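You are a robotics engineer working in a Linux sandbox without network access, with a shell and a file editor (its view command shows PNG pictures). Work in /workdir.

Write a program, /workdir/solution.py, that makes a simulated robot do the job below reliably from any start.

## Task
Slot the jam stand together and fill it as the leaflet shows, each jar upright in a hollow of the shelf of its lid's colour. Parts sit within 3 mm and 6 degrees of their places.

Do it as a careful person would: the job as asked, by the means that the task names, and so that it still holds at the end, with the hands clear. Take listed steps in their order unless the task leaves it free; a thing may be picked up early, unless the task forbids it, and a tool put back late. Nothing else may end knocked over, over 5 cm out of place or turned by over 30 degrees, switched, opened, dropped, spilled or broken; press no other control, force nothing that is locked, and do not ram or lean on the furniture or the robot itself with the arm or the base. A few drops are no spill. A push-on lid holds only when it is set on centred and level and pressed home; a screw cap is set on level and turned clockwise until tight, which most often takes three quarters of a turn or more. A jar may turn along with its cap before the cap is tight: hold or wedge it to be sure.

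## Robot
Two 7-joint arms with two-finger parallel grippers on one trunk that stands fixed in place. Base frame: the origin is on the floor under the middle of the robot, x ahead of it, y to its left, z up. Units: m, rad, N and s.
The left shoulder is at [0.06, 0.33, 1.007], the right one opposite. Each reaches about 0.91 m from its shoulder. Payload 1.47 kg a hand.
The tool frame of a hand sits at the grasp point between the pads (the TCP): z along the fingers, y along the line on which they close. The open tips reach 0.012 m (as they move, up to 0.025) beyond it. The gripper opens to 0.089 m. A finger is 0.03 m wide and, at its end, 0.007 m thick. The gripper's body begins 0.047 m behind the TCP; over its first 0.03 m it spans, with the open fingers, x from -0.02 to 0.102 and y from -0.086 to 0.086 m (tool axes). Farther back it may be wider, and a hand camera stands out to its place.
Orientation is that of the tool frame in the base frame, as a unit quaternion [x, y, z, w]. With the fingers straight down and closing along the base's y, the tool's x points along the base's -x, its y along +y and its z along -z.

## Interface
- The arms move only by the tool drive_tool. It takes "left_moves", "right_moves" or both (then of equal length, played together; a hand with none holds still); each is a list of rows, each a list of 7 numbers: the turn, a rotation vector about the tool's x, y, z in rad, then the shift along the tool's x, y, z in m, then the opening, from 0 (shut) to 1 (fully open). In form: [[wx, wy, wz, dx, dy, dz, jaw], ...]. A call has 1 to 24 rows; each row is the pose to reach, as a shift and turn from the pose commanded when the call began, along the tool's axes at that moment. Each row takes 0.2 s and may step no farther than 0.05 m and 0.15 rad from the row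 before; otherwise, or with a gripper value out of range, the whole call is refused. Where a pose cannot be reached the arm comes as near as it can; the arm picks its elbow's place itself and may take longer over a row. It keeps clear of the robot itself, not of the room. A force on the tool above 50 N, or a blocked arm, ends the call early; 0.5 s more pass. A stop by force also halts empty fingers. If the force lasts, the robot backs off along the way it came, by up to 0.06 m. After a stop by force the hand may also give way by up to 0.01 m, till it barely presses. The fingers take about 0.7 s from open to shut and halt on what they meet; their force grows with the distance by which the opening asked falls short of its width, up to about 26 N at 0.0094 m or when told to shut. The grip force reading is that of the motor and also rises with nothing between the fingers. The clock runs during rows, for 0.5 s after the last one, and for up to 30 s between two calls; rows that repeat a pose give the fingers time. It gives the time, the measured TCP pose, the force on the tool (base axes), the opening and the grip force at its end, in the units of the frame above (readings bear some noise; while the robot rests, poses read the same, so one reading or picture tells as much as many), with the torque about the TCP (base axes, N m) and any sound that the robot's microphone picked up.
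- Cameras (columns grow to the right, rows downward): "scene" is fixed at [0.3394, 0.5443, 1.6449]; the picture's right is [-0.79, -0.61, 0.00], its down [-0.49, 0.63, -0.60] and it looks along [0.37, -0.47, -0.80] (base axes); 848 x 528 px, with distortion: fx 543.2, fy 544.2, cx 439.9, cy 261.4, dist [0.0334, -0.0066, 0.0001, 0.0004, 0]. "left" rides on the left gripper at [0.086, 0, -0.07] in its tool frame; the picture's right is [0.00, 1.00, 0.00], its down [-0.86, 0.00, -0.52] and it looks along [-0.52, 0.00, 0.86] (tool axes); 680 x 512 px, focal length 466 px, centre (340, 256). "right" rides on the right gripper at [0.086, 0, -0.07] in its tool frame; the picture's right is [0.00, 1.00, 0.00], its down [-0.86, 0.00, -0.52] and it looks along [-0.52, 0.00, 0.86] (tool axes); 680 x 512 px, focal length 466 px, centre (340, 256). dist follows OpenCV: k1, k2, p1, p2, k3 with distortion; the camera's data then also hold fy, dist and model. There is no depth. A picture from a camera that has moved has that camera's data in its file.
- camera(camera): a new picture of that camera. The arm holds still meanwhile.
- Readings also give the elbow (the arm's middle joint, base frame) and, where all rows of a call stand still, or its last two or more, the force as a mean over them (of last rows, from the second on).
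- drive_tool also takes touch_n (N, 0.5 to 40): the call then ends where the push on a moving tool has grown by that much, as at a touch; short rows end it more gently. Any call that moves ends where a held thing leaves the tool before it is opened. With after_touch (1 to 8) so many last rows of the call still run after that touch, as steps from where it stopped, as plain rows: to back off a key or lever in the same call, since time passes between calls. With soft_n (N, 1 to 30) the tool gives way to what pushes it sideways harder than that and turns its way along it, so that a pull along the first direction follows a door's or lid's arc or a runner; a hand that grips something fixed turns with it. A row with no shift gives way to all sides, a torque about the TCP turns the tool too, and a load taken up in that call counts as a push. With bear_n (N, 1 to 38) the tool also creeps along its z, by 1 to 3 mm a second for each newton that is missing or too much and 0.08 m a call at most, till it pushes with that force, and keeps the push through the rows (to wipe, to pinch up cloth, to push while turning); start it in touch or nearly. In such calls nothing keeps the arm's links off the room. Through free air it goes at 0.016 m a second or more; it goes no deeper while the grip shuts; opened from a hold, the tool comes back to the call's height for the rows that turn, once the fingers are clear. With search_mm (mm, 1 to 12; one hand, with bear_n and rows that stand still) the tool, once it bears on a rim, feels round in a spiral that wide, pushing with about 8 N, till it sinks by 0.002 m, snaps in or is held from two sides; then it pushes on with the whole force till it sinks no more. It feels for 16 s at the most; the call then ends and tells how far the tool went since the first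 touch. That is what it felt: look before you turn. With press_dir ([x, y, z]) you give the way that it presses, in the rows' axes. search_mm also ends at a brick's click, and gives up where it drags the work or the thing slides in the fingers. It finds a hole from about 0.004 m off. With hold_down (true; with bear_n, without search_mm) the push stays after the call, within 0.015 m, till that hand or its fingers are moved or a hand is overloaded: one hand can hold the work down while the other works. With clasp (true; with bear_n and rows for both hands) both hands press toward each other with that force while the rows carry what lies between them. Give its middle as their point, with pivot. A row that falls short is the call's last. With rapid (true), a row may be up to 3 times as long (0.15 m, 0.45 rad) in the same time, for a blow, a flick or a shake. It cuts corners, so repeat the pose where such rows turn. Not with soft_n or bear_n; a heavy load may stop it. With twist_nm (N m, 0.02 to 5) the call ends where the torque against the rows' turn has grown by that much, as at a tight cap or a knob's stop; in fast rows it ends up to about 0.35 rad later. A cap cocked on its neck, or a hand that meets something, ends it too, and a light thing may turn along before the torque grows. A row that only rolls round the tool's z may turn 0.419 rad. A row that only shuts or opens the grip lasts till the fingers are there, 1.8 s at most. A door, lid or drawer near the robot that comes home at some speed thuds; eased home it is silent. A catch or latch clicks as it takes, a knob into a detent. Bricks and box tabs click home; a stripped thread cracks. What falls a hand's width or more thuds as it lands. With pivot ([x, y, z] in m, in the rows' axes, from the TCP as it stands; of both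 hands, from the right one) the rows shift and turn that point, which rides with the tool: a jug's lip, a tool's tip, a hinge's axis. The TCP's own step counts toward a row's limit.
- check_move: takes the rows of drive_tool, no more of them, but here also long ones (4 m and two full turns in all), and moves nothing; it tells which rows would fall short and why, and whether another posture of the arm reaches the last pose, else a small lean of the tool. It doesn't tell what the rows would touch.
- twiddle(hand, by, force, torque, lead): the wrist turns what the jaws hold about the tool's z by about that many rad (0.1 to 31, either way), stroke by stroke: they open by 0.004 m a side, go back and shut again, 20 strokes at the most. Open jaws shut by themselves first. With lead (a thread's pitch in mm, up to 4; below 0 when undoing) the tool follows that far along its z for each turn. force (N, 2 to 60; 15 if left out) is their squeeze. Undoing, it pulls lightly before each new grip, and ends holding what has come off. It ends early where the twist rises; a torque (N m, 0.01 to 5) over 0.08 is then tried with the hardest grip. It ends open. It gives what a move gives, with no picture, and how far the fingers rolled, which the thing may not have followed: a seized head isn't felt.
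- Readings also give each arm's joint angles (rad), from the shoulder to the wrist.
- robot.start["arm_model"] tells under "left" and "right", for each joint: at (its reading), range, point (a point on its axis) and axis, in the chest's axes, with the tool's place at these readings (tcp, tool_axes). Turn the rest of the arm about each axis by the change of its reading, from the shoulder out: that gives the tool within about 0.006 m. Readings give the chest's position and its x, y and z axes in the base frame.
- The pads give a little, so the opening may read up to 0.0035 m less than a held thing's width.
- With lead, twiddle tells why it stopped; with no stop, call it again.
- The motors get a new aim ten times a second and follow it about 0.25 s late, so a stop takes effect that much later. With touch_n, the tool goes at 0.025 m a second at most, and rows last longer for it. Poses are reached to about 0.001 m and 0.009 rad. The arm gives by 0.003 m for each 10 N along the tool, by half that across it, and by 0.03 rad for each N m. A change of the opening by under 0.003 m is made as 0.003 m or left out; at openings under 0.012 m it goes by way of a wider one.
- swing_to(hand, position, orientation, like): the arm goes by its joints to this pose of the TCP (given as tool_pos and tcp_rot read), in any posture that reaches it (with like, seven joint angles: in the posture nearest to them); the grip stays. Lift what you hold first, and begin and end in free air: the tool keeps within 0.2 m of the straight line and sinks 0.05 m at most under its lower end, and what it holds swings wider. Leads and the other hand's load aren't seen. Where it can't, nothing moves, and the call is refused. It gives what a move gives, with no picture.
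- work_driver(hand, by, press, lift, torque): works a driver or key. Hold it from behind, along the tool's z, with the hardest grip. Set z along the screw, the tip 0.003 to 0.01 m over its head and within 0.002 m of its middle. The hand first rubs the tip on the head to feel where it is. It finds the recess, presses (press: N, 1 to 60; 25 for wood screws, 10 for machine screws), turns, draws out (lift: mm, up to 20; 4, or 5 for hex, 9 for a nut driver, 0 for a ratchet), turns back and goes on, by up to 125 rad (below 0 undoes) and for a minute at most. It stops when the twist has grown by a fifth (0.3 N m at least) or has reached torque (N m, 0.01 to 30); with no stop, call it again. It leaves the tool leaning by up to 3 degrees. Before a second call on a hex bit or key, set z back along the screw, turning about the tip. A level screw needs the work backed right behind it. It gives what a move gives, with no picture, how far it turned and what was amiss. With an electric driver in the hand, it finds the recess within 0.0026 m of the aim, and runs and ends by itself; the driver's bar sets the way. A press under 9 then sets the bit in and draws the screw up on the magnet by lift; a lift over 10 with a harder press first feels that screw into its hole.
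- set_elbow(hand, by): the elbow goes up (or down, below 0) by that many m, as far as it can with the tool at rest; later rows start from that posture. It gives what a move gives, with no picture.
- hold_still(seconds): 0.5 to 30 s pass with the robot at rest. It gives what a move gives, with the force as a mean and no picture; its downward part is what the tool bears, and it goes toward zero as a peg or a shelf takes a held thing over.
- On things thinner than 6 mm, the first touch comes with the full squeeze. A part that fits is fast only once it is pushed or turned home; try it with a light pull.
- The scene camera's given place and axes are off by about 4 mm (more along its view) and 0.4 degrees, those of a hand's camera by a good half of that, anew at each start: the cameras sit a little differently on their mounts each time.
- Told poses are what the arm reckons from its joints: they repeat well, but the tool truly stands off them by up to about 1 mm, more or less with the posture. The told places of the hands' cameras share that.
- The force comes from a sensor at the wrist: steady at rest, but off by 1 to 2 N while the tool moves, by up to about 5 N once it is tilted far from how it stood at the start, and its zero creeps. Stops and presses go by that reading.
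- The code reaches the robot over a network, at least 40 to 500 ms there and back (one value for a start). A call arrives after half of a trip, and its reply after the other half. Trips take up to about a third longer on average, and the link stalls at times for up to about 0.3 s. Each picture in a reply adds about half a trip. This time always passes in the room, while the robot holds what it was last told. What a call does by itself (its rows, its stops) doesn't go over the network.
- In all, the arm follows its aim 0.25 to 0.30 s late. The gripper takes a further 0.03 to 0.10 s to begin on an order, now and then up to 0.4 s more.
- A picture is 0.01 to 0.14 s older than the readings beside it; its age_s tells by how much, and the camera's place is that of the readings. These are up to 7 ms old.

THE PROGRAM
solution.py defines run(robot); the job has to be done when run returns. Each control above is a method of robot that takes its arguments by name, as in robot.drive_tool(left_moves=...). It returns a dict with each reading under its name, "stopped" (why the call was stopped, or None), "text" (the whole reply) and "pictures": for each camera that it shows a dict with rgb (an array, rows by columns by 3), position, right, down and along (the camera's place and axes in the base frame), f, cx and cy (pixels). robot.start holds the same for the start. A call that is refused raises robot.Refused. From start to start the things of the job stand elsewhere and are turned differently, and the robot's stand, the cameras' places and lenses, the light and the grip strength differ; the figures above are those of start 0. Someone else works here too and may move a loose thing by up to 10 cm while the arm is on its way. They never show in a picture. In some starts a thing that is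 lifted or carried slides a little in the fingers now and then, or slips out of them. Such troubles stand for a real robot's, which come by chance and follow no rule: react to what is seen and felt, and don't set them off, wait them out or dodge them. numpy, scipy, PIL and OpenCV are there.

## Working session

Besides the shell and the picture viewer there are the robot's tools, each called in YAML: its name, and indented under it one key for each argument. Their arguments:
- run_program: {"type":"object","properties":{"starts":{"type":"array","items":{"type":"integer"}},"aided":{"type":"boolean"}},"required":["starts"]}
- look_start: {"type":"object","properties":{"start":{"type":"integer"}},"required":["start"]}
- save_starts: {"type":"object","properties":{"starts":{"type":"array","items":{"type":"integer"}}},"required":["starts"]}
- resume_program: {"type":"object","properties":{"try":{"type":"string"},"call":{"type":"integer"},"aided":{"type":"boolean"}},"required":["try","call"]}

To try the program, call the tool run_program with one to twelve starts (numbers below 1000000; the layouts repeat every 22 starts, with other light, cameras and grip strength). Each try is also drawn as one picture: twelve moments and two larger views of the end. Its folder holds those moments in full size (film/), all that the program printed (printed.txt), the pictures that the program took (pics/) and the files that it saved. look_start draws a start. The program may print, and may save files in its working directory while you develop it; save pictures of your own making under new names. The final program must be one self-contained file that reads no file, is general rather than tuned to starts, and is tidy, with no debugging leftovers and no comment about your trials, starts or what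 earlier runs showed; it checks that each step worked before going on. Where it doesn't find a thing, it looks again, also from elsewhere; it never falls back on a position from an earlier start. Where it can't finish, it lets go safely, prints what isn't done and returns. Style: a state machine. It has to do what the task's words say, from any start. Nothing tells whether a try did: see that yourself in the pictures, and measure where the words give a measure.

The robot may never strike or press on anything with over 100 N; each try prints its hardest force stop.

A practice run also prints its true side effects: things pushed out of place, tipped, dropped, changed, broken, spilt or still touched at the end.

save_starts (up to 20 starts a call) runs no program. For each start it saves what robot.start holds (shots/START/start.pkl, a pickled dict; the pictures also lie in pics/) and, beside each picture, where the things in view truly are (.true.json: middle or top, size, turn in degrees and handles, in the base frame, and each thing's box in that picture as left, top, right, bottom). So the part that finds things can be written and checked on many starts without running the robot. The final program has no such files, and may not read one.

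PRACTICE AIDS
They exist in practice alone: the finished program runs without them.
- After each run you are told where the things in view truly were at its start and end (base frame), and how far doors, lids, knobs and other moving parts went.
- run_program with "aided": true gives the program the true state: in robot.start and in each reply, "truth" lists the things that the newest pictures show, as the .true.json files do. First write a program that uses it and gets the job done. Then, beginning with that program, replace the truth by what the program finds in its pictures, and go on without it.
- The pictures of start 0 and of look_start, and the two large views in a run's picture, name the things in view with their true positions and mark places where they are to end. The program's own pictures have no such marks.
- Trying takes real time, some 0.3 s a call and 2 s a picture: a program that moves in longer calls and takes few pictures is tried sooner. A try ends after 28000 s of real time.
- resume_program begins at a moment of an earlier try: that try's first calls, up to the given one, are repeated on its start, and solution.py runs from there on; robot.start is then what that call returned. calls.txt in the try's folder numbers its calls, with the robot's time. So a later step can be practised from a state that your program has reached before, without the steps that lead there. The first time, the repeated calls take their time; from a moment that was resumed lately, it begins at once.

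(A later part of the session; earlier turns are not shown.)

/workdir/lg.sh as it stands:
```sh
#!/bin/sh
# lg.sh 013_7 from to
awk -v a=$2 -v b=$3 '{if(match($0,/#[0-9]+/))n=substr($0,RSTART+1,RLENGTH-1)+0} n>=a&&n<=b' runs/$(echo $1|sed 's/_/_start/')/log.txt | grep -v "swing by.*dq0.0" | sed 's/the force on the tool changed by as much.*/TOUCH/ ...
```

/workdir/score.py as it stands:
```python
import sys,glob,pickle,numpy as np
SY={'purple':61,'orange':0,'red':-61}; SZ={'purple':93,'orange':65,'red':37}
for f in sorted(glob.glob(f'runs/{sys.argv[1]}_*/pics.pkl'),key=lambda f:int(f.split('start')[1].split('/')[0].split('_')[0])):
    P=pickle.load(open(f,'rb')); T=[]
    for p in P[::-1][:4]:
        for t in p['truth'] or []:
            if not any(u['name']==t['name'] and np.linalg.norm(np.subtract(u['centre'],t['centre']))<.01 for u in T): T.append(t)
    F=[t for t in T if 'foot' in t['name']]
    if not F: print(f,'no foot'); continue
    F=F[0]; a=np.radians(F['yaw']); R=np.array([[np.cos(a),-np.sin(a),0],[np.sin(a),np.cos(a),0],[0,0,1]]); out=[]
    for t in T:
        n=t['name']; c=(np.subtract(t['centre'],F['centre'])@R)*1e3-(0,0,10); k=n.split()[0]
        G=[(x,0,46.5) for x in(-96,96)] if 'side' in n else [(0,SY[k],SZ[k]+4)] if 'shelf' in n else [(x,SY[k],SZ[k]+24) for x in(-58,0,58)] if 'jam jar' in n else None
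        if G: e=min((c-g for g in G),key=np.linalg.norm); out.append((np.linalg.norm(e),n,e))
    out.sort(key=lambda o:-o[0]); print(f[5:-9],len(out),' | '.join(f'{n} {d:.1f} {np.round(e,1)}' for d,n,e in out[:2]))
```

run_program:
  starts: [60,61,62,63,64,65,66,67,68,69,70,71]
  aided: true

```text
start 60: the program ran to its end; ended at 956 s after 467 calls; force stops 0; side effects: none; picture: runs/028_start60/film.png
truly, at the start (base frame, m): slate foot middle [0.601, -0.061, 0.76], turned -84.0 degrees; stepped side middle [0.637, 0.159, 0.815], turned -85.0 degrees; stepped side middle [0.641, 0.114, 0.815], turned -85.0 degrees; red jar shelf middle [0.623, 0.326, 0.768], turned 5.0 degrees; red jam jar middle [0.567, -0.257, 0.776], turned -86.0 degrees; red jam jar middle [0.628, -0.369, 0.776], turned -126.0 degrees; red jam jar middle [0.678, -0.307, 0.776], turned -166.0 degrees; orange jar shelf middle [0.615, 0.414, 0.768], turned 5.0 degrees; orange jam jar middle [0.57, -0.315, 0.776], turned -46.0 degrees; orange jam jar middle [0.62, -0.253, 0.776], turned -86.0 degrees; orange jam jar middle [0.682, -0.365, 0.776], turned -126.0 degrees; purple jar shelf middle [0.63, 0.239, 0.768], turned 5.0 degrees; purple jam jar middle [0.574, -0.372, 0.776], turned -6.0 degrees; purple jam jar middle [0.624, -0.311, 0.776], turned -46.0 degrees; purple jam jar middle [0.674, -0.25, 0.776], turned -86.0 degrees; rimmed jar board middle [0.624, -0.311, 0.756], turned -86.0 degrees
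truly, at the end (base frame, m): slate foot middle [0.601, -0.061, 0.76], turned -84.0 degrees; stepped side middle [0.591, 0.035, 0.816], turned -84.0 degrees; stepped side middle [0.61, -0.156, 0.817], turned -85.0 degrees; red jar shelf middle [0.54, -0.067, 0.811], turned -84.0 degrees; red jam jar middle [0.534, -0.009, 0.831], turned -139.0 degrees; red jam jar middle [0.54, -0.066, 0.831], turned 0.0 degrees; red jam jar middle [0.546, -0.125, 0.831], turned -160.0 degrees; orange jar shelf middle [0.601, -0.061, 0.839], turned 95.0 degrees; orange jam jar middle [0.595, -0.004, 0.859], turned -160.0 degrees; orange jam jar middle [0.601, -0.061, 0.859], turned -51.0 degrees; orange jam jar middle [0.606, -0.118, 0.859], turned 44.0 degrees; purple jar shelf middle [0.661, -0.054, 0.867], turned -84.0 degrees; purple jam jar middle [0.668, -0.112, 0.887], turned -30.0 degrees; purple jam jar middle [0.656, 0.004, 0.888], turned -25.0 degrees; purple jam jar middle [0.662, -0.054, 0.887], turned 115.0 degrees
#312 press [('1.5', 'orange shelf', -3)]
#466 The stand is built and filled.
#467 t 955.1 MB 452

start 61: the program ran to its end; ended at 1125 s after 498 calls; force stops 0; side effects: none; picture: runs/028_start61/film.png
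truly, at the start (base frame, m): slate foot middle [0.619, 0.006, 0.76], turned -85.0 degrees; stepped side middle [0.558, 0.219, 0.815], turned -77.0 degrees; stepped side middle [0.568, 0.175, 0.815], turned -77.0 degrees; red jar shelf middle [0.521, 0.382, 0.768], turned 13.0 degrees; red jam jar middle [0.475, -0.206, 0.776], turned -87.0 degrees; red jam jar middle [0.535, -0.319, 0.776], turned -127.0 degrees; red jam jar middle [0.586, -0.258, 0.776], turned -167.0 degrees; orange jar shelf middle [0.502, 0.468, 0.768], turned 13.0 degrees; orange jam jar middle [0.478, -0.264, 0.776], turned -47.0 degrees; orange jam jar middle [0.529, -0.203, 0.776], turned -87.0 degrees; orange jam jar middle [0.589, -0.316, 0.776], turned -127.0 degrees; purple jar shelf middle [0.54, 0.297, 0.768], turned 13.0 degrees; purple jam jar middle [0.481, -0.322, 0.776], turned -7.0 degrees; purple jam jar middle [0.532, -0.261, 0.776], turned -47.0 degrees; purple jam jar middle [0.583, -0.2, 0.776], turned -87.0 degrees; rimmed jar board middle [0.532, -0.261, 0.756], turned -87.0 degrees
truly, at the end (base frame, m): slate foot middle [0.619, 0.006, 0.76], turned -85.0 degrees; stepped side middle [0.61, 0.102, 0.816], turned -85.0 degrees; stepped side middle [0.628, -0.089, 0.816], turned -85.0 degrees; red jar shelf middle [0.559, 0.001, 0.811], turned -85.0 degrees; red jam jar middle [0.558, 0.001, 0.831], turned 54.0 degrees; red jam jar middle [0.563, -0.057, 0.831], turned 28.0 degrees; red jam jar middle [0.553, 0.058, 0.832], turned -57.0 degrees; orange jar shelf middle [0.62, 0.006, 0.839], turned 95.0 degrees; orange jam jar middle [0.615, 0.064, 0.859], turned 4.0 degrees; orange jam jar middle [0.62, 0.007, 0.859], turned 143.0 degrees; orange jam jar middle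 [0.624, -0.051, 0.859], turned 164.0 degrees; purple jar shelf middle [0.68, 0.012, 0.867], turned -85.0 degrees; purple jam jar middle [0.68, 0.012, 0.887], turned 13.0 degrees; purple jam jar middle [0.686, -0.045, 0.887], turned -27.0 degrees; purple jam jar middle [0.675, 0.069, 0.887], turned -100.0 degrees
#133 CARRY: the part left the fingers
#153 CARRY: the part left the fingers
#497 The stand is built and filled.
#498 t 1124.1 MB 458

start 62: the program ran to its end; ended at 803 s after 467 calls; force stops 0; side effects: none; picture: runs/028_start62/film.png
truly, at the start (base frame, m): slate foot middle [0.547, -0.414, 0.76], turned -124.0 degrees; stepped side middle [0.718, -0.242, 0.815], turned -116.0 degrees; stepped side middle [0.698, -0.282, 0.815], turned -116.0 degrees; red jar shelf middle [0.792, -0.091, 0.768], turned -26.0 degrees; red jam jar middle [0.419, -0.539, 0.776], turned -121.0 degrees; red jam jar middle [0.405, -0.667, 0.776], turned -161.0 degrees; red jam jar middle [0.481, -0.645, 0.776], turned 159.0 degrees; orange jar shelf middle [0.83, -0.012, 0.768], turned -26.0 degrees; orange jam jar middle [0.389, -0.589, 0.776], turned -81.0 degrees; orange jam jar middle [0.466, -0.568, 0.776], turned -121.0 degrees; orange jam jar middle [0.451, -0.695, 0.776], turned -161.0 degrees; purple jar shelf middle [0.753, -0.17, 0.768], turned -26.0 degrees; purple jam jar middle [0.359, -0.638, 0.776], turned -41.0 degrees; purple jam jar middle [0.435, -0.617, 0.776], turned -81.0 degrees; purple jam jar middle [0.512, -0.596, 0.776], turned -121.0 degrees; rimmed jar board middle [0.435, -0.617, 0.756], turned -121.0 degrees
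truly, at the end (base frame, m): slate foot middle [0.547, -0.414, 0.76], turned -124.0 degrees; stepped side middle [0.601, -0.335, 0.816], turned -124.0 degrees; stepped side middle [0.493, -0.493, 0.817], turned -124.0 degrees; red jar shelf middle [0.497, -0.38, 0.811], turned -124.0 degrees; red jam jar middle [0.529, -0.332, 0.831], turned 9.0 degrees; red jam jar middle [0.465, -0.428, 0.831], turned -136.0 degrees; red jam jar middle [0.498, -0.38, 0.831], turned -176.0 degrees; orange jar shelf middle [0.548, -0.414, 0.839], turned -124.0 degrees; orange jam jar middle [0.547, -0.414, 0.859], turned 33.0 degrees; orange jam jar middle [0.514, -0.461, 0.859], turned -5.0 degrees; orange jam jar middle [0.579, -0.366, 0.859], turned -45.0 degrees; purple jar shelf middle [0.598, -0.448, 0.867], turned -124.0 degrees; purple jam jar middle [0.566, -0.496, 0.887], turned -45.0 degrees; purple jam jar middle [0.63, -0.4, 0.887], turned 154.0 degrees; purple jam jar middle [0.598, -0.448, 0.887], turned -6.0 degrees; rimmed jar board middle [0.435, -0.617, 0.756], turned -121.0 degrees
#33 missing [('jar', 'purple')]
#466 The stand is built and filled.
#467 t 803.2 MB 461

start 63: the program ran to its end; ended at 943 s after 466 calls; force stops 0; side effects: none; picture: runs/028_start63/film.png
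truly, at the start (base frame, m): slate foot middle [0.549, -0.158, 0.76], turned -179.0 degrees; stepped side middle [0.617, 0.08, 0.815], turned -101.0 degrees; stepped side middle [0.608, 0.035, 0.815], turned -101.0 degrees; red jar shelf middle [0.648, 0.245, 0.768], turned -11.0 degrees; red jam jar middle [0.506, -0.337, 0.776], turned -96.0 degrees; red jam jar middle [0.548, -0.458, 0.776], turned -136.0 degrees; red jam jar middle [0.608, -0.406, 0.776], turned -176.0 degrees; orange jar shelf middle [0.664, 0.331, 0.768], turned -11.0 degrees; orange jam jar middle [0.5, -0.395, 0.776], turned -56.0 degrees; orange jam jar middle [0.56, -0.343, 0.776], turned -96.0 degrees; orange jam jar middle [0.602, -0.463, 0.776], turned -136.0 degrees; purple jar shelf middle [0.631, 0.158, 0.768], turned -11.0 degrees; purple jam jar middle [0.494, -0.453, 0.776], turned -16.0 degrees; purple jam jar middle [0.554, -0.4, 0.776], turned -56.0 degrees; purple jam jar middle [0.613, -0.348, 0.776], turned -96.0 degrees; rimmed jar board middle [0.554, -0.4, 0.756], turned -96.0 degrees
truly, at the end (base frame, m): slate foot middle [0.549, -0.158, 0.76], turned -179.0 degrees; stepped side middle [0.645, -0.157, 0.816], turned -179.0 degrees; stepped side middle [0.453, -0.159, 0.817], turned -179.0 degrees; red jar shelf middle [0.548, -0.097, 0.812], turned 0.0 degrees; red jam jar middle [0.606, -0.096, 0.832], turned 23.0 degrees; red jam jar middle [0.549, -0.096, 0.832], turned -1.0 degrees; red jam jar middle [0.49, -0.097, 0.832], turned -10.0 degrees; orange jar shelf middle [0.549, -0.158, 0.839], turned 1.0 degrees; orange jam jar middle [0.607, -0.157, 0.859], turned -25.0 degrees; orange jam jar middle [0.549, -0.158, 0.859], turned -36.0 degrees; orange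 jam jar middle [0.492, -0.158, 0.859], turned -30.0 degrees; purple jar shelf middle [0.55, -0.219, 0.867], turned 1.0 degrees; purple jam jar middle [0.609, -0.217, 0.887], turned 45.0 degrees; purple jam jar middle [0.493, -0.22, 0.887], turned 5.0 degrees; purple jam jar middle [0.55, -0.219, 0.887], turned -49.0 degrees
#169 press [('2.5', 'purple shelf', -1)]
#465 The stand is built and filled.
#466 t 942.1 MB 453

start 64: the program ran to its end; ended at 812 s after 462 calls; force stops 0; side effects: none; picture: runs/028_start64/film.png
truly, at the start (base frame, m): slate foot middle [0.7, -0.216, 0.76], turned -89.0 degrees; stepped side middle [0.647, 0.01, 0.815], turned -100.0 degrees; stepped side middle [0.639, -0.034, 0.815], turned -100.0 degrees; red jar shelf middle [0.676, 0.176, 0.768], turned -10.0 degrees; red jam jar middle [0.597, -0.391, 0.776], turned -95.0 degrees; red jam jar middle [0.64, -0.511, 0.776], turned -135.0 degrees; red jam jar middle [0.699, -0.458, 0.776], turned -175.0 degrees; orange jar shelf middle [0.691, 0.262, 0.768], turned -10.0 degrees; orange jam jar middle [0.591, -0.449, 0.776], turned -55.0 degrees; orange jam jar middle [0.65, -0.396, 0.776], turned -95.0 degrees; orange jam jar middle [0.694, -0.516, 0.776], turned -135.0 degrees; purple jar shelf middle [0.661, 0.089, 0.768], turned -10.0 degrees; purple jam jar middle [0.586, -0.507, 0.776], turned -15.0 degrees; purple jam jar middle [0.645, -0.454, 0.776], turned -55.0 degrees; purple jam jar middle [0.704, -0.401, 0.776], turned -95.0 degrees; rimmed jar board middle [0.645, -0.454, 0.756], turned -95.0 degrees
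truly, at the end (base frame, m): slate foot middle [0.7, -0.216, 0.76], turned -89.0 degrees; stepped side middle [0.702, -0.312, 0.816], turned -89.0 degrees; stepped side middle [0.698, -0.121, 0.817], turned -89.0 degrees; red jar shelf middle [0.639, -0.218, 0.811], turned -88.0 degrees; red jam jar middle [0.637, -0.159, 0.831], turned 56.0 degrees; red jam jar middle [0.639, -0.218, 0.831], turned -148.0 degrees; red jam jar middle [0.64, -0.275, 0.831], turned -160.0 degrees; orange jar shelf middle [0.7, -0.217, 0.839], turned -88.0 degrees; orange jam jar middle [0.701, -0.217, 0.859], turned 51.0 degrees; orange jam jar middle [0.702, -0.275, 0.859], turned -94.0 degrees; orange jam jar middle [0.699, -0.159, 0.859], turned -119.0 degrees; purple jar shelf middle [0.761, -0.215, 0.867], turned 91.0 degrees; purple jam jar middle [0.761, -0.158, 0.887], turned -29.0 degrees; purple jam jar middle [0.762, -0.273, 0.887], turned 36.0 degrees; purple jam jar middle [0.762, -0.216, 0.887], turned -4.0 degrees
#461 The stand is built and filled.
#462 t 811.4 MB 460

start 65: the program ran to its end; ended at 945 s after 475 calls; force stops 0; side effects: none; picture: runs/028_start65/film.png
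truly, at the start (base frame, m): slate foot middle [0.631, -0.149, 0.76], turned -95.0 degrees; stepped side middle [0.705, 0.056, 0.815], turned -90.0 degrees; stepped side middle [0.704, 0.011, 0.815], turned -90.0 degrees; red jar shelf middle [0.706, 0.224, 0.768], turned 0.0 degrees; red jam jar middle [0.575, -0.326, 0.776], turned -98.0 degrees; red jam jar middle [0.613, -0.448, 0.776], turned -138.0 degrees; red jam jar middle [0.674, -0.398, 0.776], turned -178.0 degrees; orange jar shelf middle [0.707, 0.312, 0.768], turned 0.0 degrees; orange jam jar middle [0.567, -0.383, 0.776], turned -58.0 degrees; orange jam jar middle [0.628, -0.333, 0.776], turned -98.0 degrees; orange jam jar middle [0.666, -0.455, 0.776], turned -138.0 degrees; purple jar shelf middle [0.706, 0.136, 0.768], turned 0.0 degrees; purple jam jar middle [0.559, -0.44, 0.776], turned -18.0 degrees; purple jam jar middle [0.62, -0.39, 0.776], turned -58.0 degrees; purple jam jar middle [0.682, -0.34, 0.776], turned -98.0 degrees; ribbed parts board middle [0.706, 0.174, 0.759], turned -90.0 degrees
truly, at the end (base frame, m): slate foot middle [0.631, -0.149, 0.76], turned -95.0 degrees; stepped side middle [0.623, -0.245, 0.816], turned -95.0 degrees; stepped side middle [0.638, -0.053, 0.816], turned -95.0 degrees; red jar shelf middle [0.57, -0.144, 0.812], turned 86.0 degrees; red jam jar middle [0.565, -0.201, 0.832], turned 47.0 degrees; red jam jar middle [0.574, -0.085, 0.832], turned -154.0 degrees; red jam jar middle [0.57, -0.144, 0.832], turned 178.0 degrees; orange jar shelf middle [0.631, -0.149, 0.839], turned -94.0 degrees; orange jam jar middle [0.626, -0.206, 0.859], turned 43.0 degrees; orange jam jar middle [0.631, -0.148, 0.859], turned -147.0 degrees; orange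 jam jar middle [0.635, -0.091, 0.859], turned 52.0 degrees; purple jar shelf middle [0.692, -0.154, 0.867], turned 86.0 degrees; purple jam jar middle [0.696, -0.096, 0.887], turned -127.0 degrees; purple jam jar middle [0.691, -0.154, 0.887], turned -137.0 degrees; purple jam jar middle [0.688, -0.211, 0.887], turned -177.0 degrees
#71 press [('2.7', 'side', -3)]
#474 The stand is built and filled.
#475 t 944.0 MB 461

start 66: the program ran to its end; ended at 963 s after 510 calls; force stops 0; side effects: none; picture: runs/028_start66/film.png
truly, at the start (base frame, m): slate foot middle [0.741, -0.071, 0.76], turned -13.0 degrees; stepped side middle [0.715, 0.163, 0.815], turned -99.0 degrees; stepped side middle [0.709, 0.119, 0.815], turned -99.0 degrees; red jar shelf middle [0.741, 0.329, 0.768], turned -9.0 degrees; red jam jar middle [0.632, -0.265, 0.776], turned -94.0 degrees; red jam jar middle [0.678, -0.384, 0.776], turned -134.0 degrees; red jam jar middle [0.736, -0.33, 0.776], turned -174.0 degrees; orange jar shelf middle [0.754, 0.416, 0.768], turned -9.0 degrees; orange jam jar middle [0.628, -0.323, 0.776], turned -54.0 degrees; orange jam jar middle [0.686, -0.268, 0.776], turned -94.0 degrees; orange jam jar middle [0.732, -0.388, 0.776], turned -134.0 degrees; purple jar shelf middle [0.727, 0.242, 0.768], turned -9.0 degrees; purple jam jar middle [0.625, -0.381, 0.776], turned -14.0 degrees; purple jam jar middle [0.682, -0.326, 0.776], turned -54.0 degrees; purple jam jar middle [0.746, -0.265, 0.776], turned -77.0 degrees; rimmed jar board middle [0.682, -0.326, 0.756], turned -94.0 degrees
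truly, at the end (base frame, m): slate foot middle [0.741, -0.071, 0.76], turned -13.0 degrees; stepped side middle [0.834, -0.093, 0.816], turned -13.0 degrees; red jar shelf middle [0.727, -0.131, 0.811], turned -13.0 degrees; red jam jar middle [0.671, -0.118, 0.831], turned -168.0 degrees; red jam jar middle [0.728, -0.131, 0.831], turned -85.0 degrees; red jam jar middle [0.784, -0.144, 0.831], turned -111.0 degrees; orange jar shelf middle [0.741, -0.072, 0.839], turned -13.0 degrees; orange jam jar middle [0.798, -0.084, 0.859], turned -111.0 degrees; orange jam jar middle [0.742, -0.071, 0.859], turned -49.0 degrees; orange jam jar middle [0.685, -0.059, 0.859], turned -116.0 degrees; purple jar shelf middle [0.756, -0.012, 0.867], turned -13.0 degrees; purple jam jar middle [0.699, 0.001, 0.887], turned -172.0 degrees; purple jam jar middle [0.812, -0.026, 0.887], turned -46.0 degrees
#50 CARRY: the arm fell short
#53 CARRY: the arm fell short
#119 CHECK: the stand is not where it was
#184 GRASP: the part left the fingers
#509 The stand is built and filled.
#510 t 963.0 MB 462

start 67: the program ran to its end; ended at 926 s after 497 calls; force stops 0; side effects: none; picture: runs/028_start67/film.png
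truly, at the start (base frame, m): slate foot middle [0.494, -0.031, 0.76], turned -173.0 degrees; stepped side middle [0.42, 0.192, 0.815], turned -79.0 degrees; stepped side middle [0.428, 0.148, 0.815], turned -79.0 degrees; red jar shelf middle [0.389, 0.358, 0.768], turned 11.0 degrees; red jam jar middle [0.461, -0.227, 0.776], turned -72.0 degrees; red jam jar middle [0.549, -0.321, 0.776], turned -112.0 degrees; red jam jar middle [0.582, -0.249, 0.776], turned -152.0 degrees; orange jar shelf middle [0.373, 0.444, 0.768], turned 11.0 degrees; orange jam jar middle [0.479, -0.282, 0.776], turned -32.0 degrees; orange jam jar middle [0.512, -0.21, 0.776], turned -72.0 degrees; orange jam jar middle [0.6, -0.304, 0.776], turned -112.0 degrees; purple jar shelf middle [0.405, 0.271, 0.768], turned 11.0 degrees; purple jam jar middle [0.497, -0.338, 0.776], turned 8.0 degrees; purple jam jar middle [0.53, -0.266, 0.776], turned -32.0 degrees; purple jam jar middle [0.563, -0.193, 0.776], turned -72.0 degrees; rimmed jar board middle [0.53, -0.266, 0.756], turned -72.0 degrees
truly, at the end (base frame, m): slate foot middle [0.494, -0.031, 0.76], turned -173.0 degrees; stepped side middle [0.399, -0.041, 0.817], turned -173.0 degrees; stepped side middle [0.59, -0.02, 0.817], turned -174.0 degrees; red jar shelf middle [0.488, 0.03, 0.811], turned -173.0 degrees; red jam jar middle [0.545, 0.038, 0.831], turned -81.0 degrees; red jam jar middle [0.487, 0.031, 0.831], turned 14.0 degrees; red jam jar middle [0.43, 0.024, 0.831], turned 64.0 degrees; orange jar shelf middle [0.495, -0.031, 0.839], turned 7.0 degrees; orange jam jar middle [0.437, -0.037, 0.859], turned -55.0 degrees; orange jam jar middle [0.495, -0.03, 0.859], turned 40.0 degrees; orange jam jar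 middle [0.552, -0.023, 0.859], turned 75.0 degrees; purple jar shelf middle [0.502, -0.091, 0.867], turned 7.0 degrees; purple jam jar middle [0.445, -0.097, 0.888], turned -30.0 degrees; purple jam jar middle [0.56, -0.084, 0.887], turned 95.0 degrees; purple jam jar middle [0.502, -0.091, 0.887], turned -35.0 degrees
#104 CARRY: the part left the fingers
#193 press [('2.2', 'purple shelf', -1)]
#496 The stand is built and filled.
#497 t 925.8 MB 463

start 68: the program ran to its end; ended at 1292 s after 569 calls; force stops 0; side effects: none; picture: runs/028_start68/film.png
truly, at the start (base frame, m): slate foot middle [0.404, -0.063, 0.76], turned -81.0 degrees; stepped side middle [0.342, 0.152, 0.815], turned -92.0 degrees; stepped side middle [0.34, 0.107, 0.815], turned -92.0 degrees; red jar shelf middle [0.347, 0.32, 0.768], turned -2.0 degrees; red jam jar middle [0.287, -0.256, 0.776], turned -89.0 degrees; red jam jar middle [0.343, -0.371, 0.776], turned -129.0 degrees; red jam jar middle [0.396, -0.312, 0.776], turned -169.0 degrees; orange jar shelf middle [0.349, 0.408, 0.768], turned -2.0 degrees; orange jam jar middle [0.288, -0.314, 0.776], turned -49.0 degrees; orange jam jar middle [0.341, -0.255, 0.776], turned -89.0 degrees; orange jam jar middle [0.397, -0.37, 0.776], turned -129.0 degrees; purple jar shelf middle [0.344, 0.232, 0.768], turned -2.0 degrees; purple jam jar middle [0.289, -0.372, 0.776], turned -9.0 degrees; purple jam jar middle [0.342, -0.313, 0.776], turned -49.0 degrees; purple jam jar middle [0.395, -0.254, 0.776], turned -89.0 degrees; coffee cup middle [0.646, -0.285, 0.784], turned -2.0 degrees
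truly, at the end (base frame, m): slate foot middle [0.404, -0.063, 0.76], turned -81.0 degrees; stepped side middle [0.418, -0.158, 0.816], turned -82.0 degrees; stepped side middle [0.39, 0.032, 0.817], turned -81.0 degrees; red jar shelf middle [0.344, -0.072, 0.811], turned -82.0 degrees; red jam jar middle [0.343, -0.072, 0.831], turned 130.0 degrees; red jam jar middle [0.377, -0.325, 0.774], turned -36.0 degrees; red jam jar middle [0.335, -0.015, 0.831], turned 79.0 degrees; orange jar shelf middle [0.404, -0.063, 0.839], turned -81.0 degrees; orange jam jar middle [0.396, -0.006, 0.859], turned -145.0 degrees; orange jam jar middle [0.404, -0.064, 0.859], turned 159.0 degrees; orange jam jar middle [0.414, -0.121, 0.859], turned 45.0 degrees; purple jar shelf middle [0.465, -0.054, 0.867], turned -81.0 degrees; purple jam jar middle [0.474, -0.112, 0.887], turned -30.0 degrees; purple jam jar middle [0.465, -0.054, 0.887], turned -74.0 degrees; purple jam jar middle [0.456, 0.003, 0.887], turned -110.0 degrees
#291 press [('1.7', 'purple shelf', 1)]
#463 CARRY: the part left the fingers
#471 SEEK: the arm fell short
#521 SEEK: the arm fell short
#568 Not done: still to be put in: red jar
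#569 t 1291.6 MB 447

start 69: the program ran to its end; ended at 923 s after 476 calls; force stops 0; side effects: none; picture: runs/028_start69/film.png
truly, at the start (base frame, m): slate foot middle [0.621, -0.042, 0.76], turned -82.0 degrees; stepped side middle [0.562, 0.169, 0.815], turned -82.0 degrees; stepped side middle [0.568, 0.125, 0.815], turned -82.0 degrees; red jar shelf middle [0.539, 0.336, 0.768], turned 8.0 degrees; red jam jar middle [0.606, -0.229, 0.776], turned -90.0 degrees; red jam jar middle [0.661, -0.344, 0.776], turned -130.0 degrees; red jam jar middle [0.715, -0.286, 0.776], turned -170.0 degrees; orange jar shelf middle [0.527, 0.423, 0.768], turned 8.0 degrees; orange jam jar middle [0.607, -0.287, 0.776], turned -50.0 degrees; orange jam jar middle [0.66, -0.228, 0.776], turned -90.0 degrees; orange jam jar middle [0.721, -0.351, 0.776], turned 76.0 degrees; purple jar shelf middle [0.551, 0.249, 0.768], turned 8.0 degrees; purple jam jar middle [0.607, -0.345, 0.776], turned -10.0 degrees; purple jam jar middle [0.661, -0.286, 0.776], turned -50.0 degrees; purple jam jar middle [0.714, -0.228, 0.776], turned -90.0 degrees; ribbed parts board middle [0.546, 0.286, 0.759], turned -82.0 degrees
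truly, at the end (base frame, m): slate foot middle [0.621, -0.042, 0.76], turned -82.0 degrees; stepped side middle [0.607, 0.053, 0.816], turned -81.0 degrees; stepped side middle [0.635, -0.137, 0.816], turned -81.0 degrees; red jar shelf middle [0.561, -0.051, 0.811], turned -82.0 degrees; red jam jar middle [0.561, -0.051, 0.831], turned -125.0 degrees; red jam jar middle [0.552, 0.007, 0.831], turned -151.0 degrees; red jam jar middle [0.57, -0.108, 0.831], turned -161.0 degrees; orange jar shelf middle [0.621, -0.042, 0.84], turned 98.0 degrees; orange jam jar middle [0.629, -0.099, 0.86], turned -132.0 degrees; orange jam jar middle [0.621, -0.042, 0.86], turned 54.0 degrees; orange jam jar middle [0.612, 0.015, 0.86], turned 85.0 degrees; purple jar shelf middle [0.681, -0.032, 0.867], turned -81.0 degrees; purple jam jar middle [0.682, -0.032, 0.887], turned 29.0 degrees; purple jam jar middle [0.69, -0.09, 0.887], turned 45.0 degrees; purple jam jar middle [0.672, 0.025, 0.887], turned -36.0 degrees
#212 press [('2.2', 'purple shelf', 1)]
#475 The stand is built and filled.
#476 t 922.6 MB 427

start 70: the program ran to its end; ended at 782 s after 468 calls; force stops 0; side effects: none; picture: runs/028_start70/film.png
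truly, at the start (base frame, m): slate foot middle [0.564, -0.044, 0.76], turned -78.0 degrees; stepped side middle [0.533, 0.168, 0.815], turned -87.0 degrees; stepped side middle [0.536, 0.123, 0.815], turned -87.0 degrees; red jar shelf middle [0.523, 0.335, 0.768], turned 3.0 degrees; red jam jar middle [0.503, -0.236, 0.776], turned -85.0 degrees; red jam jar middle [0.566, -0.347, 0.776], turned -125.0 degrees; red jam jar middle [0.615, -0.284, 0.776], turned -165.0 degrees; orange jar shelf middle [0.518, 0.423, 0.768], turned 3.0 degrees; orange jam jar middle [0.508, -0.294, 0.776], turned -45.0 degrees; orange jam jar middle [0.556, -0.231, 0.776], turned -85.0 degrees; orange jam jar middle [0.62, -0.342, 0.776], turned -125.0 degrees; purple jar shelf middle [0.529, 0.248, 0.768], turned 3.0 degrees; purple jam jar middle [0.513, -0.351, 0.776], turned -5.0 degrees; purple jam jar middle [0.561, -0.289, 0.776], turned -45.0 degrees; purple jam jar middle [0.61, -0.227, 0.776], turned -85.0 degrees; rimmed jar board middle [0.561, -0.289, 0.756], turned -85.0 degrees
truly, at the end (base frame, m): slate foot middle [0.564, -0.044, 0.76], turned -78.0 degrees; stepped side middle [0.544, 0.049, 0.817], turned -78.0 degrees; stepped side middle [0.584, -0.138, 0.816], turned -78.0 degrees; red jar shelf middle [0.505, -0.057, 0.811], turned -78.0 degrees; red jam jar middle [0.492, -0.001, 0.831], turned 166.0 degrees; red jam jar middle [0.505, -0.057, 0.831], turned 37.0 degrees; red jam jar middle [0.516, -0.114, 0.831], turned -3.0 degrees; orange jar shelf middle [0.564, -0.044, 0.839], turned -78.0 degrees; orange jam jar middle [0.577, -0.101, 0.859], turned 72.0 degrees; orange jam jar middle [0.564, -0.044, 0.859], turned -117.0 degrees; orange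 jam jar middle [0.552, 0.012, 0.86], turned 172.0 degrees; purple jar shelf middle [0.624, -0.031, 0.867], turned -78.0 degrees; purple jam jar middle [0.625, -0.031, 0.887], turned -23.0 degrees; purple jam jar middle [0.611, 0.026, 0.887], turned -18.0 degrees; purple jam jar middle [0.637, -0.088, 0.887], turned 137.0 degrees
#209 press [('1.5', 'purple shelf', 1)]
#467 The stand is built and filled.
#468 t 781.4 MB 463

start 71: the program ran to its end; ended at 1103 s after 647 calls; force stops 0; side effects: none; picture: runs/028_start71/film.png
truly, at the start (base frame, m): slate foot middle [0.656, -0.126, 0.76], turned 166.0 degrees; stepped side middle [0.709, 0.089, 0.815], turned -94.0 degrees; stepped side middle [0.706, 0.044, 0.815], turned -94.0 degrees; red jar shelf middle [0.72, 0.257, 0.768], turned -4.0 degrees; red jam jar middle [0.596, -0.315, 0.776], turned -92.0 degrees; red jam jar middle [0.647, -0.433, 0.776], turned -132.0 degrees; red jam jar middle [0.702, -0.376, 0.776], turned -172.0 degrees; orange jar shelf middle [0.726, 0.344, 0.768], turned -4.0 degrees; orange jam jar middle [0.594, -0.373, 0.776], turned -52.0 degrees; orange jam jar middle [0.65, -0.317, 0.776], turned -92.0 degrees; orange jam jar middle [0.701, -0.434, 0.776], turned -132.0 degrees; purple jar shelf middle [0.714, 0.169, 0.768], turned -4.0 degrees; purple jam jar middle [0.593, -0.431, 0.776], turned -12.0 degrees; purple jam jar middle [0.648, -0.375, 0.776], turned -52.0 degrees; purple jam jar middle [0.704, -0.318, 0.776], turned -92.0 degrees; rimmed jar board middle [0.648, -0.375, 0.756], turned -92.0 degrees
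truly, at the end (base frame, m): slate foot middle [0.656, -0.126, 0.76], turned 166.0 degrees; stepped side middle [0.564, -0.103, 0.817], turned 166.0 degrees; stepped side middle [0.75, -0.15, 0.816], turned 166.0 degrees; red jar shelf middle [0.672, -0.067, 0.811], turned -14.0 degrees; red jam jar middle [0.617, -0.053, 0.831], turned -46.0 degrees; red jam jar middle [0.673, -0.067, 0.831], turned -71.0 degrees; red jam jar middle [0.728, -0.081, 0.831], turned -96.0 degrees; orange jar shelf middle [0.657, -0.126, 0.839], turned -14.0 degrees; orange jam jar middle [0.658, -0.126, 0.859], turned 144.0 degrees; orange jam jar middle [0.714, -0.141, 0.859], turned -1.0 degrees; orange jam jar middle [0.602, -0.112, 0.859], turned 124.0 degrees; purple jar shelf middle [0.642, -0.186, 0.867], turned -14.0 degrees; purple jam jar middle [0.587, -0.171, 0.887], turned -25.0 degrees; purple jam jar middle [0.699, -0.199, 0.887], turned -65.0 degrees; purple jam jar middle [0.642, -0.186, 0.887], turned 150.0 degrees
#115 press [('1.6', 'side', 1), ('2.2', 'side', -1)]
#132 press [('1.8', 'side', 1)]
#274 press [('1.9', 'orange shelf', -3), ('2.2', 'red shelf', -3), ('2.0', 'red shelf', -3)]
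#290 press [('5.5', 'purple shelf', -1), ('1.9', 'orange shelf', -3)]
#314 press [('1.9', 'purple shelf', -1), ('2.0', 'orange shelf', -3)]
#330 press [('6.0', 'purple shelf', -1)]
#354 press [('3.6', 'purple shelf', -1)]
#379 press [('3.4', 'red shelf', -3)]
#625 press [('3.5', 'purple shelf', -1)]
#646 The stand is built and filled.
#647 t 1103.0 MB 461
```

```bash
cd /workdir; python3 score.py 028; cat br.sh pr.sh; ./br.sh 028_68 455 570 | cut -c1-200
```

```text
028_start60 14 purple jam jar 1.4 [-0.9  0.5  1. ] | red jam jar 1.4 [-1.4 -0.2 -0. ]
028_start61 14 purple jam jar 1.9 [-1.4  1.3  0. ] | orange jam jar 1.4 [-0.9  1.1 -0. ]
028_start62 14 red jam jar 1.6 [-0.8  1.4 -0. ] | orange jam jar 1.2 [-0.6 -1.1 -0. ]
028_start63 14 red jam jar 1.8 [-1.1 -1.   1. ] | red jam jar 1.4 [-0.1 -1.   1. ]
028_start64 14 purple jam jar 1.5 [1.1 1.  0. ] | purple jam jar 1.5 [1.1 1.  0. ]
028_start65 14 red jam jar 1.9 [-0.8 -1.4  1. ] | purple jam jar 1.7 [-1.2  1.2  0. ]
028_start66 14 purple jam jar 1.6 [ 1.1 -1.2  0. ] | purple jar shelf 1.4 [ 1.3 -0.1 -0. ]
028_start67 14 purple jam jar 2.2 [-1.3 -1.5  1. ] | red jam jar 1.8 [-1.2 -1.4 -0. ]
028_start68 14 red jam jar 204.8 [196.6  -6.7 -57. ] | purple jam jar 1.4 [1.3 0.5 0. ]
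028_start69 14 purple jam jar 1.7 [-1.3 -1.2  0. ] | purple jam jar 1.6 [-1.4  0.8  0. ]
028_start70 14 purple jam jar 1.4 [-0.   1.4  0. ] | purple jam jar 1.3 [0.2 1.3 0. ]
028_start71 14 red jam jar 2.5 [-2.5 -0.4 -0. ] | orange jam jar 2.3 [-2.2 -0.5 -0. ]
#!/bin/sh
# brief log: states, plans, finds, setbacks
./lg.sh $1 $2 $3 | grep -E "^!!|==|found|forget|SOUND|REFUSED|^(SEEK|INSPECT|PRESS)| off " | cut -c1-150
#!/bin/sh
# presses of a run with the offsets before and after
awk '/^!! press/{on=1; print last; print} /  off si/{last=$0; if(after){print; after=0}} on&&/ T[0-9]+ |!! PRESS/{print} /^INSPECT|^RECOVER/{if(on)after=1; on=0}' runs/$(echo $1|sed 's/_/_start/')/log.txt | uniq | sed 's/the force on the tool changed by as much.*/TOUCH/; s/ ja\[.*//' | cut -c1-125
  #463 SOUND ['heard: thud']
!! CARRY: the part left the fingers
     forget red jar [342.2 -371.0 954.3]
SEEK #465 t896
!! SEEK: the arm fell short
SEEK #473 t914
SEEK #482 t936
SEEK #490 t971
SEEK #499 t1015
SEEK #507 t1046
SEEK #513 t1075
!! SEEK: the arm fell short
SEEK #523 t1111
SEEK #532 t1132
SEEK #540 t1166
SEEK #549 t1209
SEEK #557 t1239
!! Not done: still to be put in: red jar
!! t 1291.6 MB 447
```

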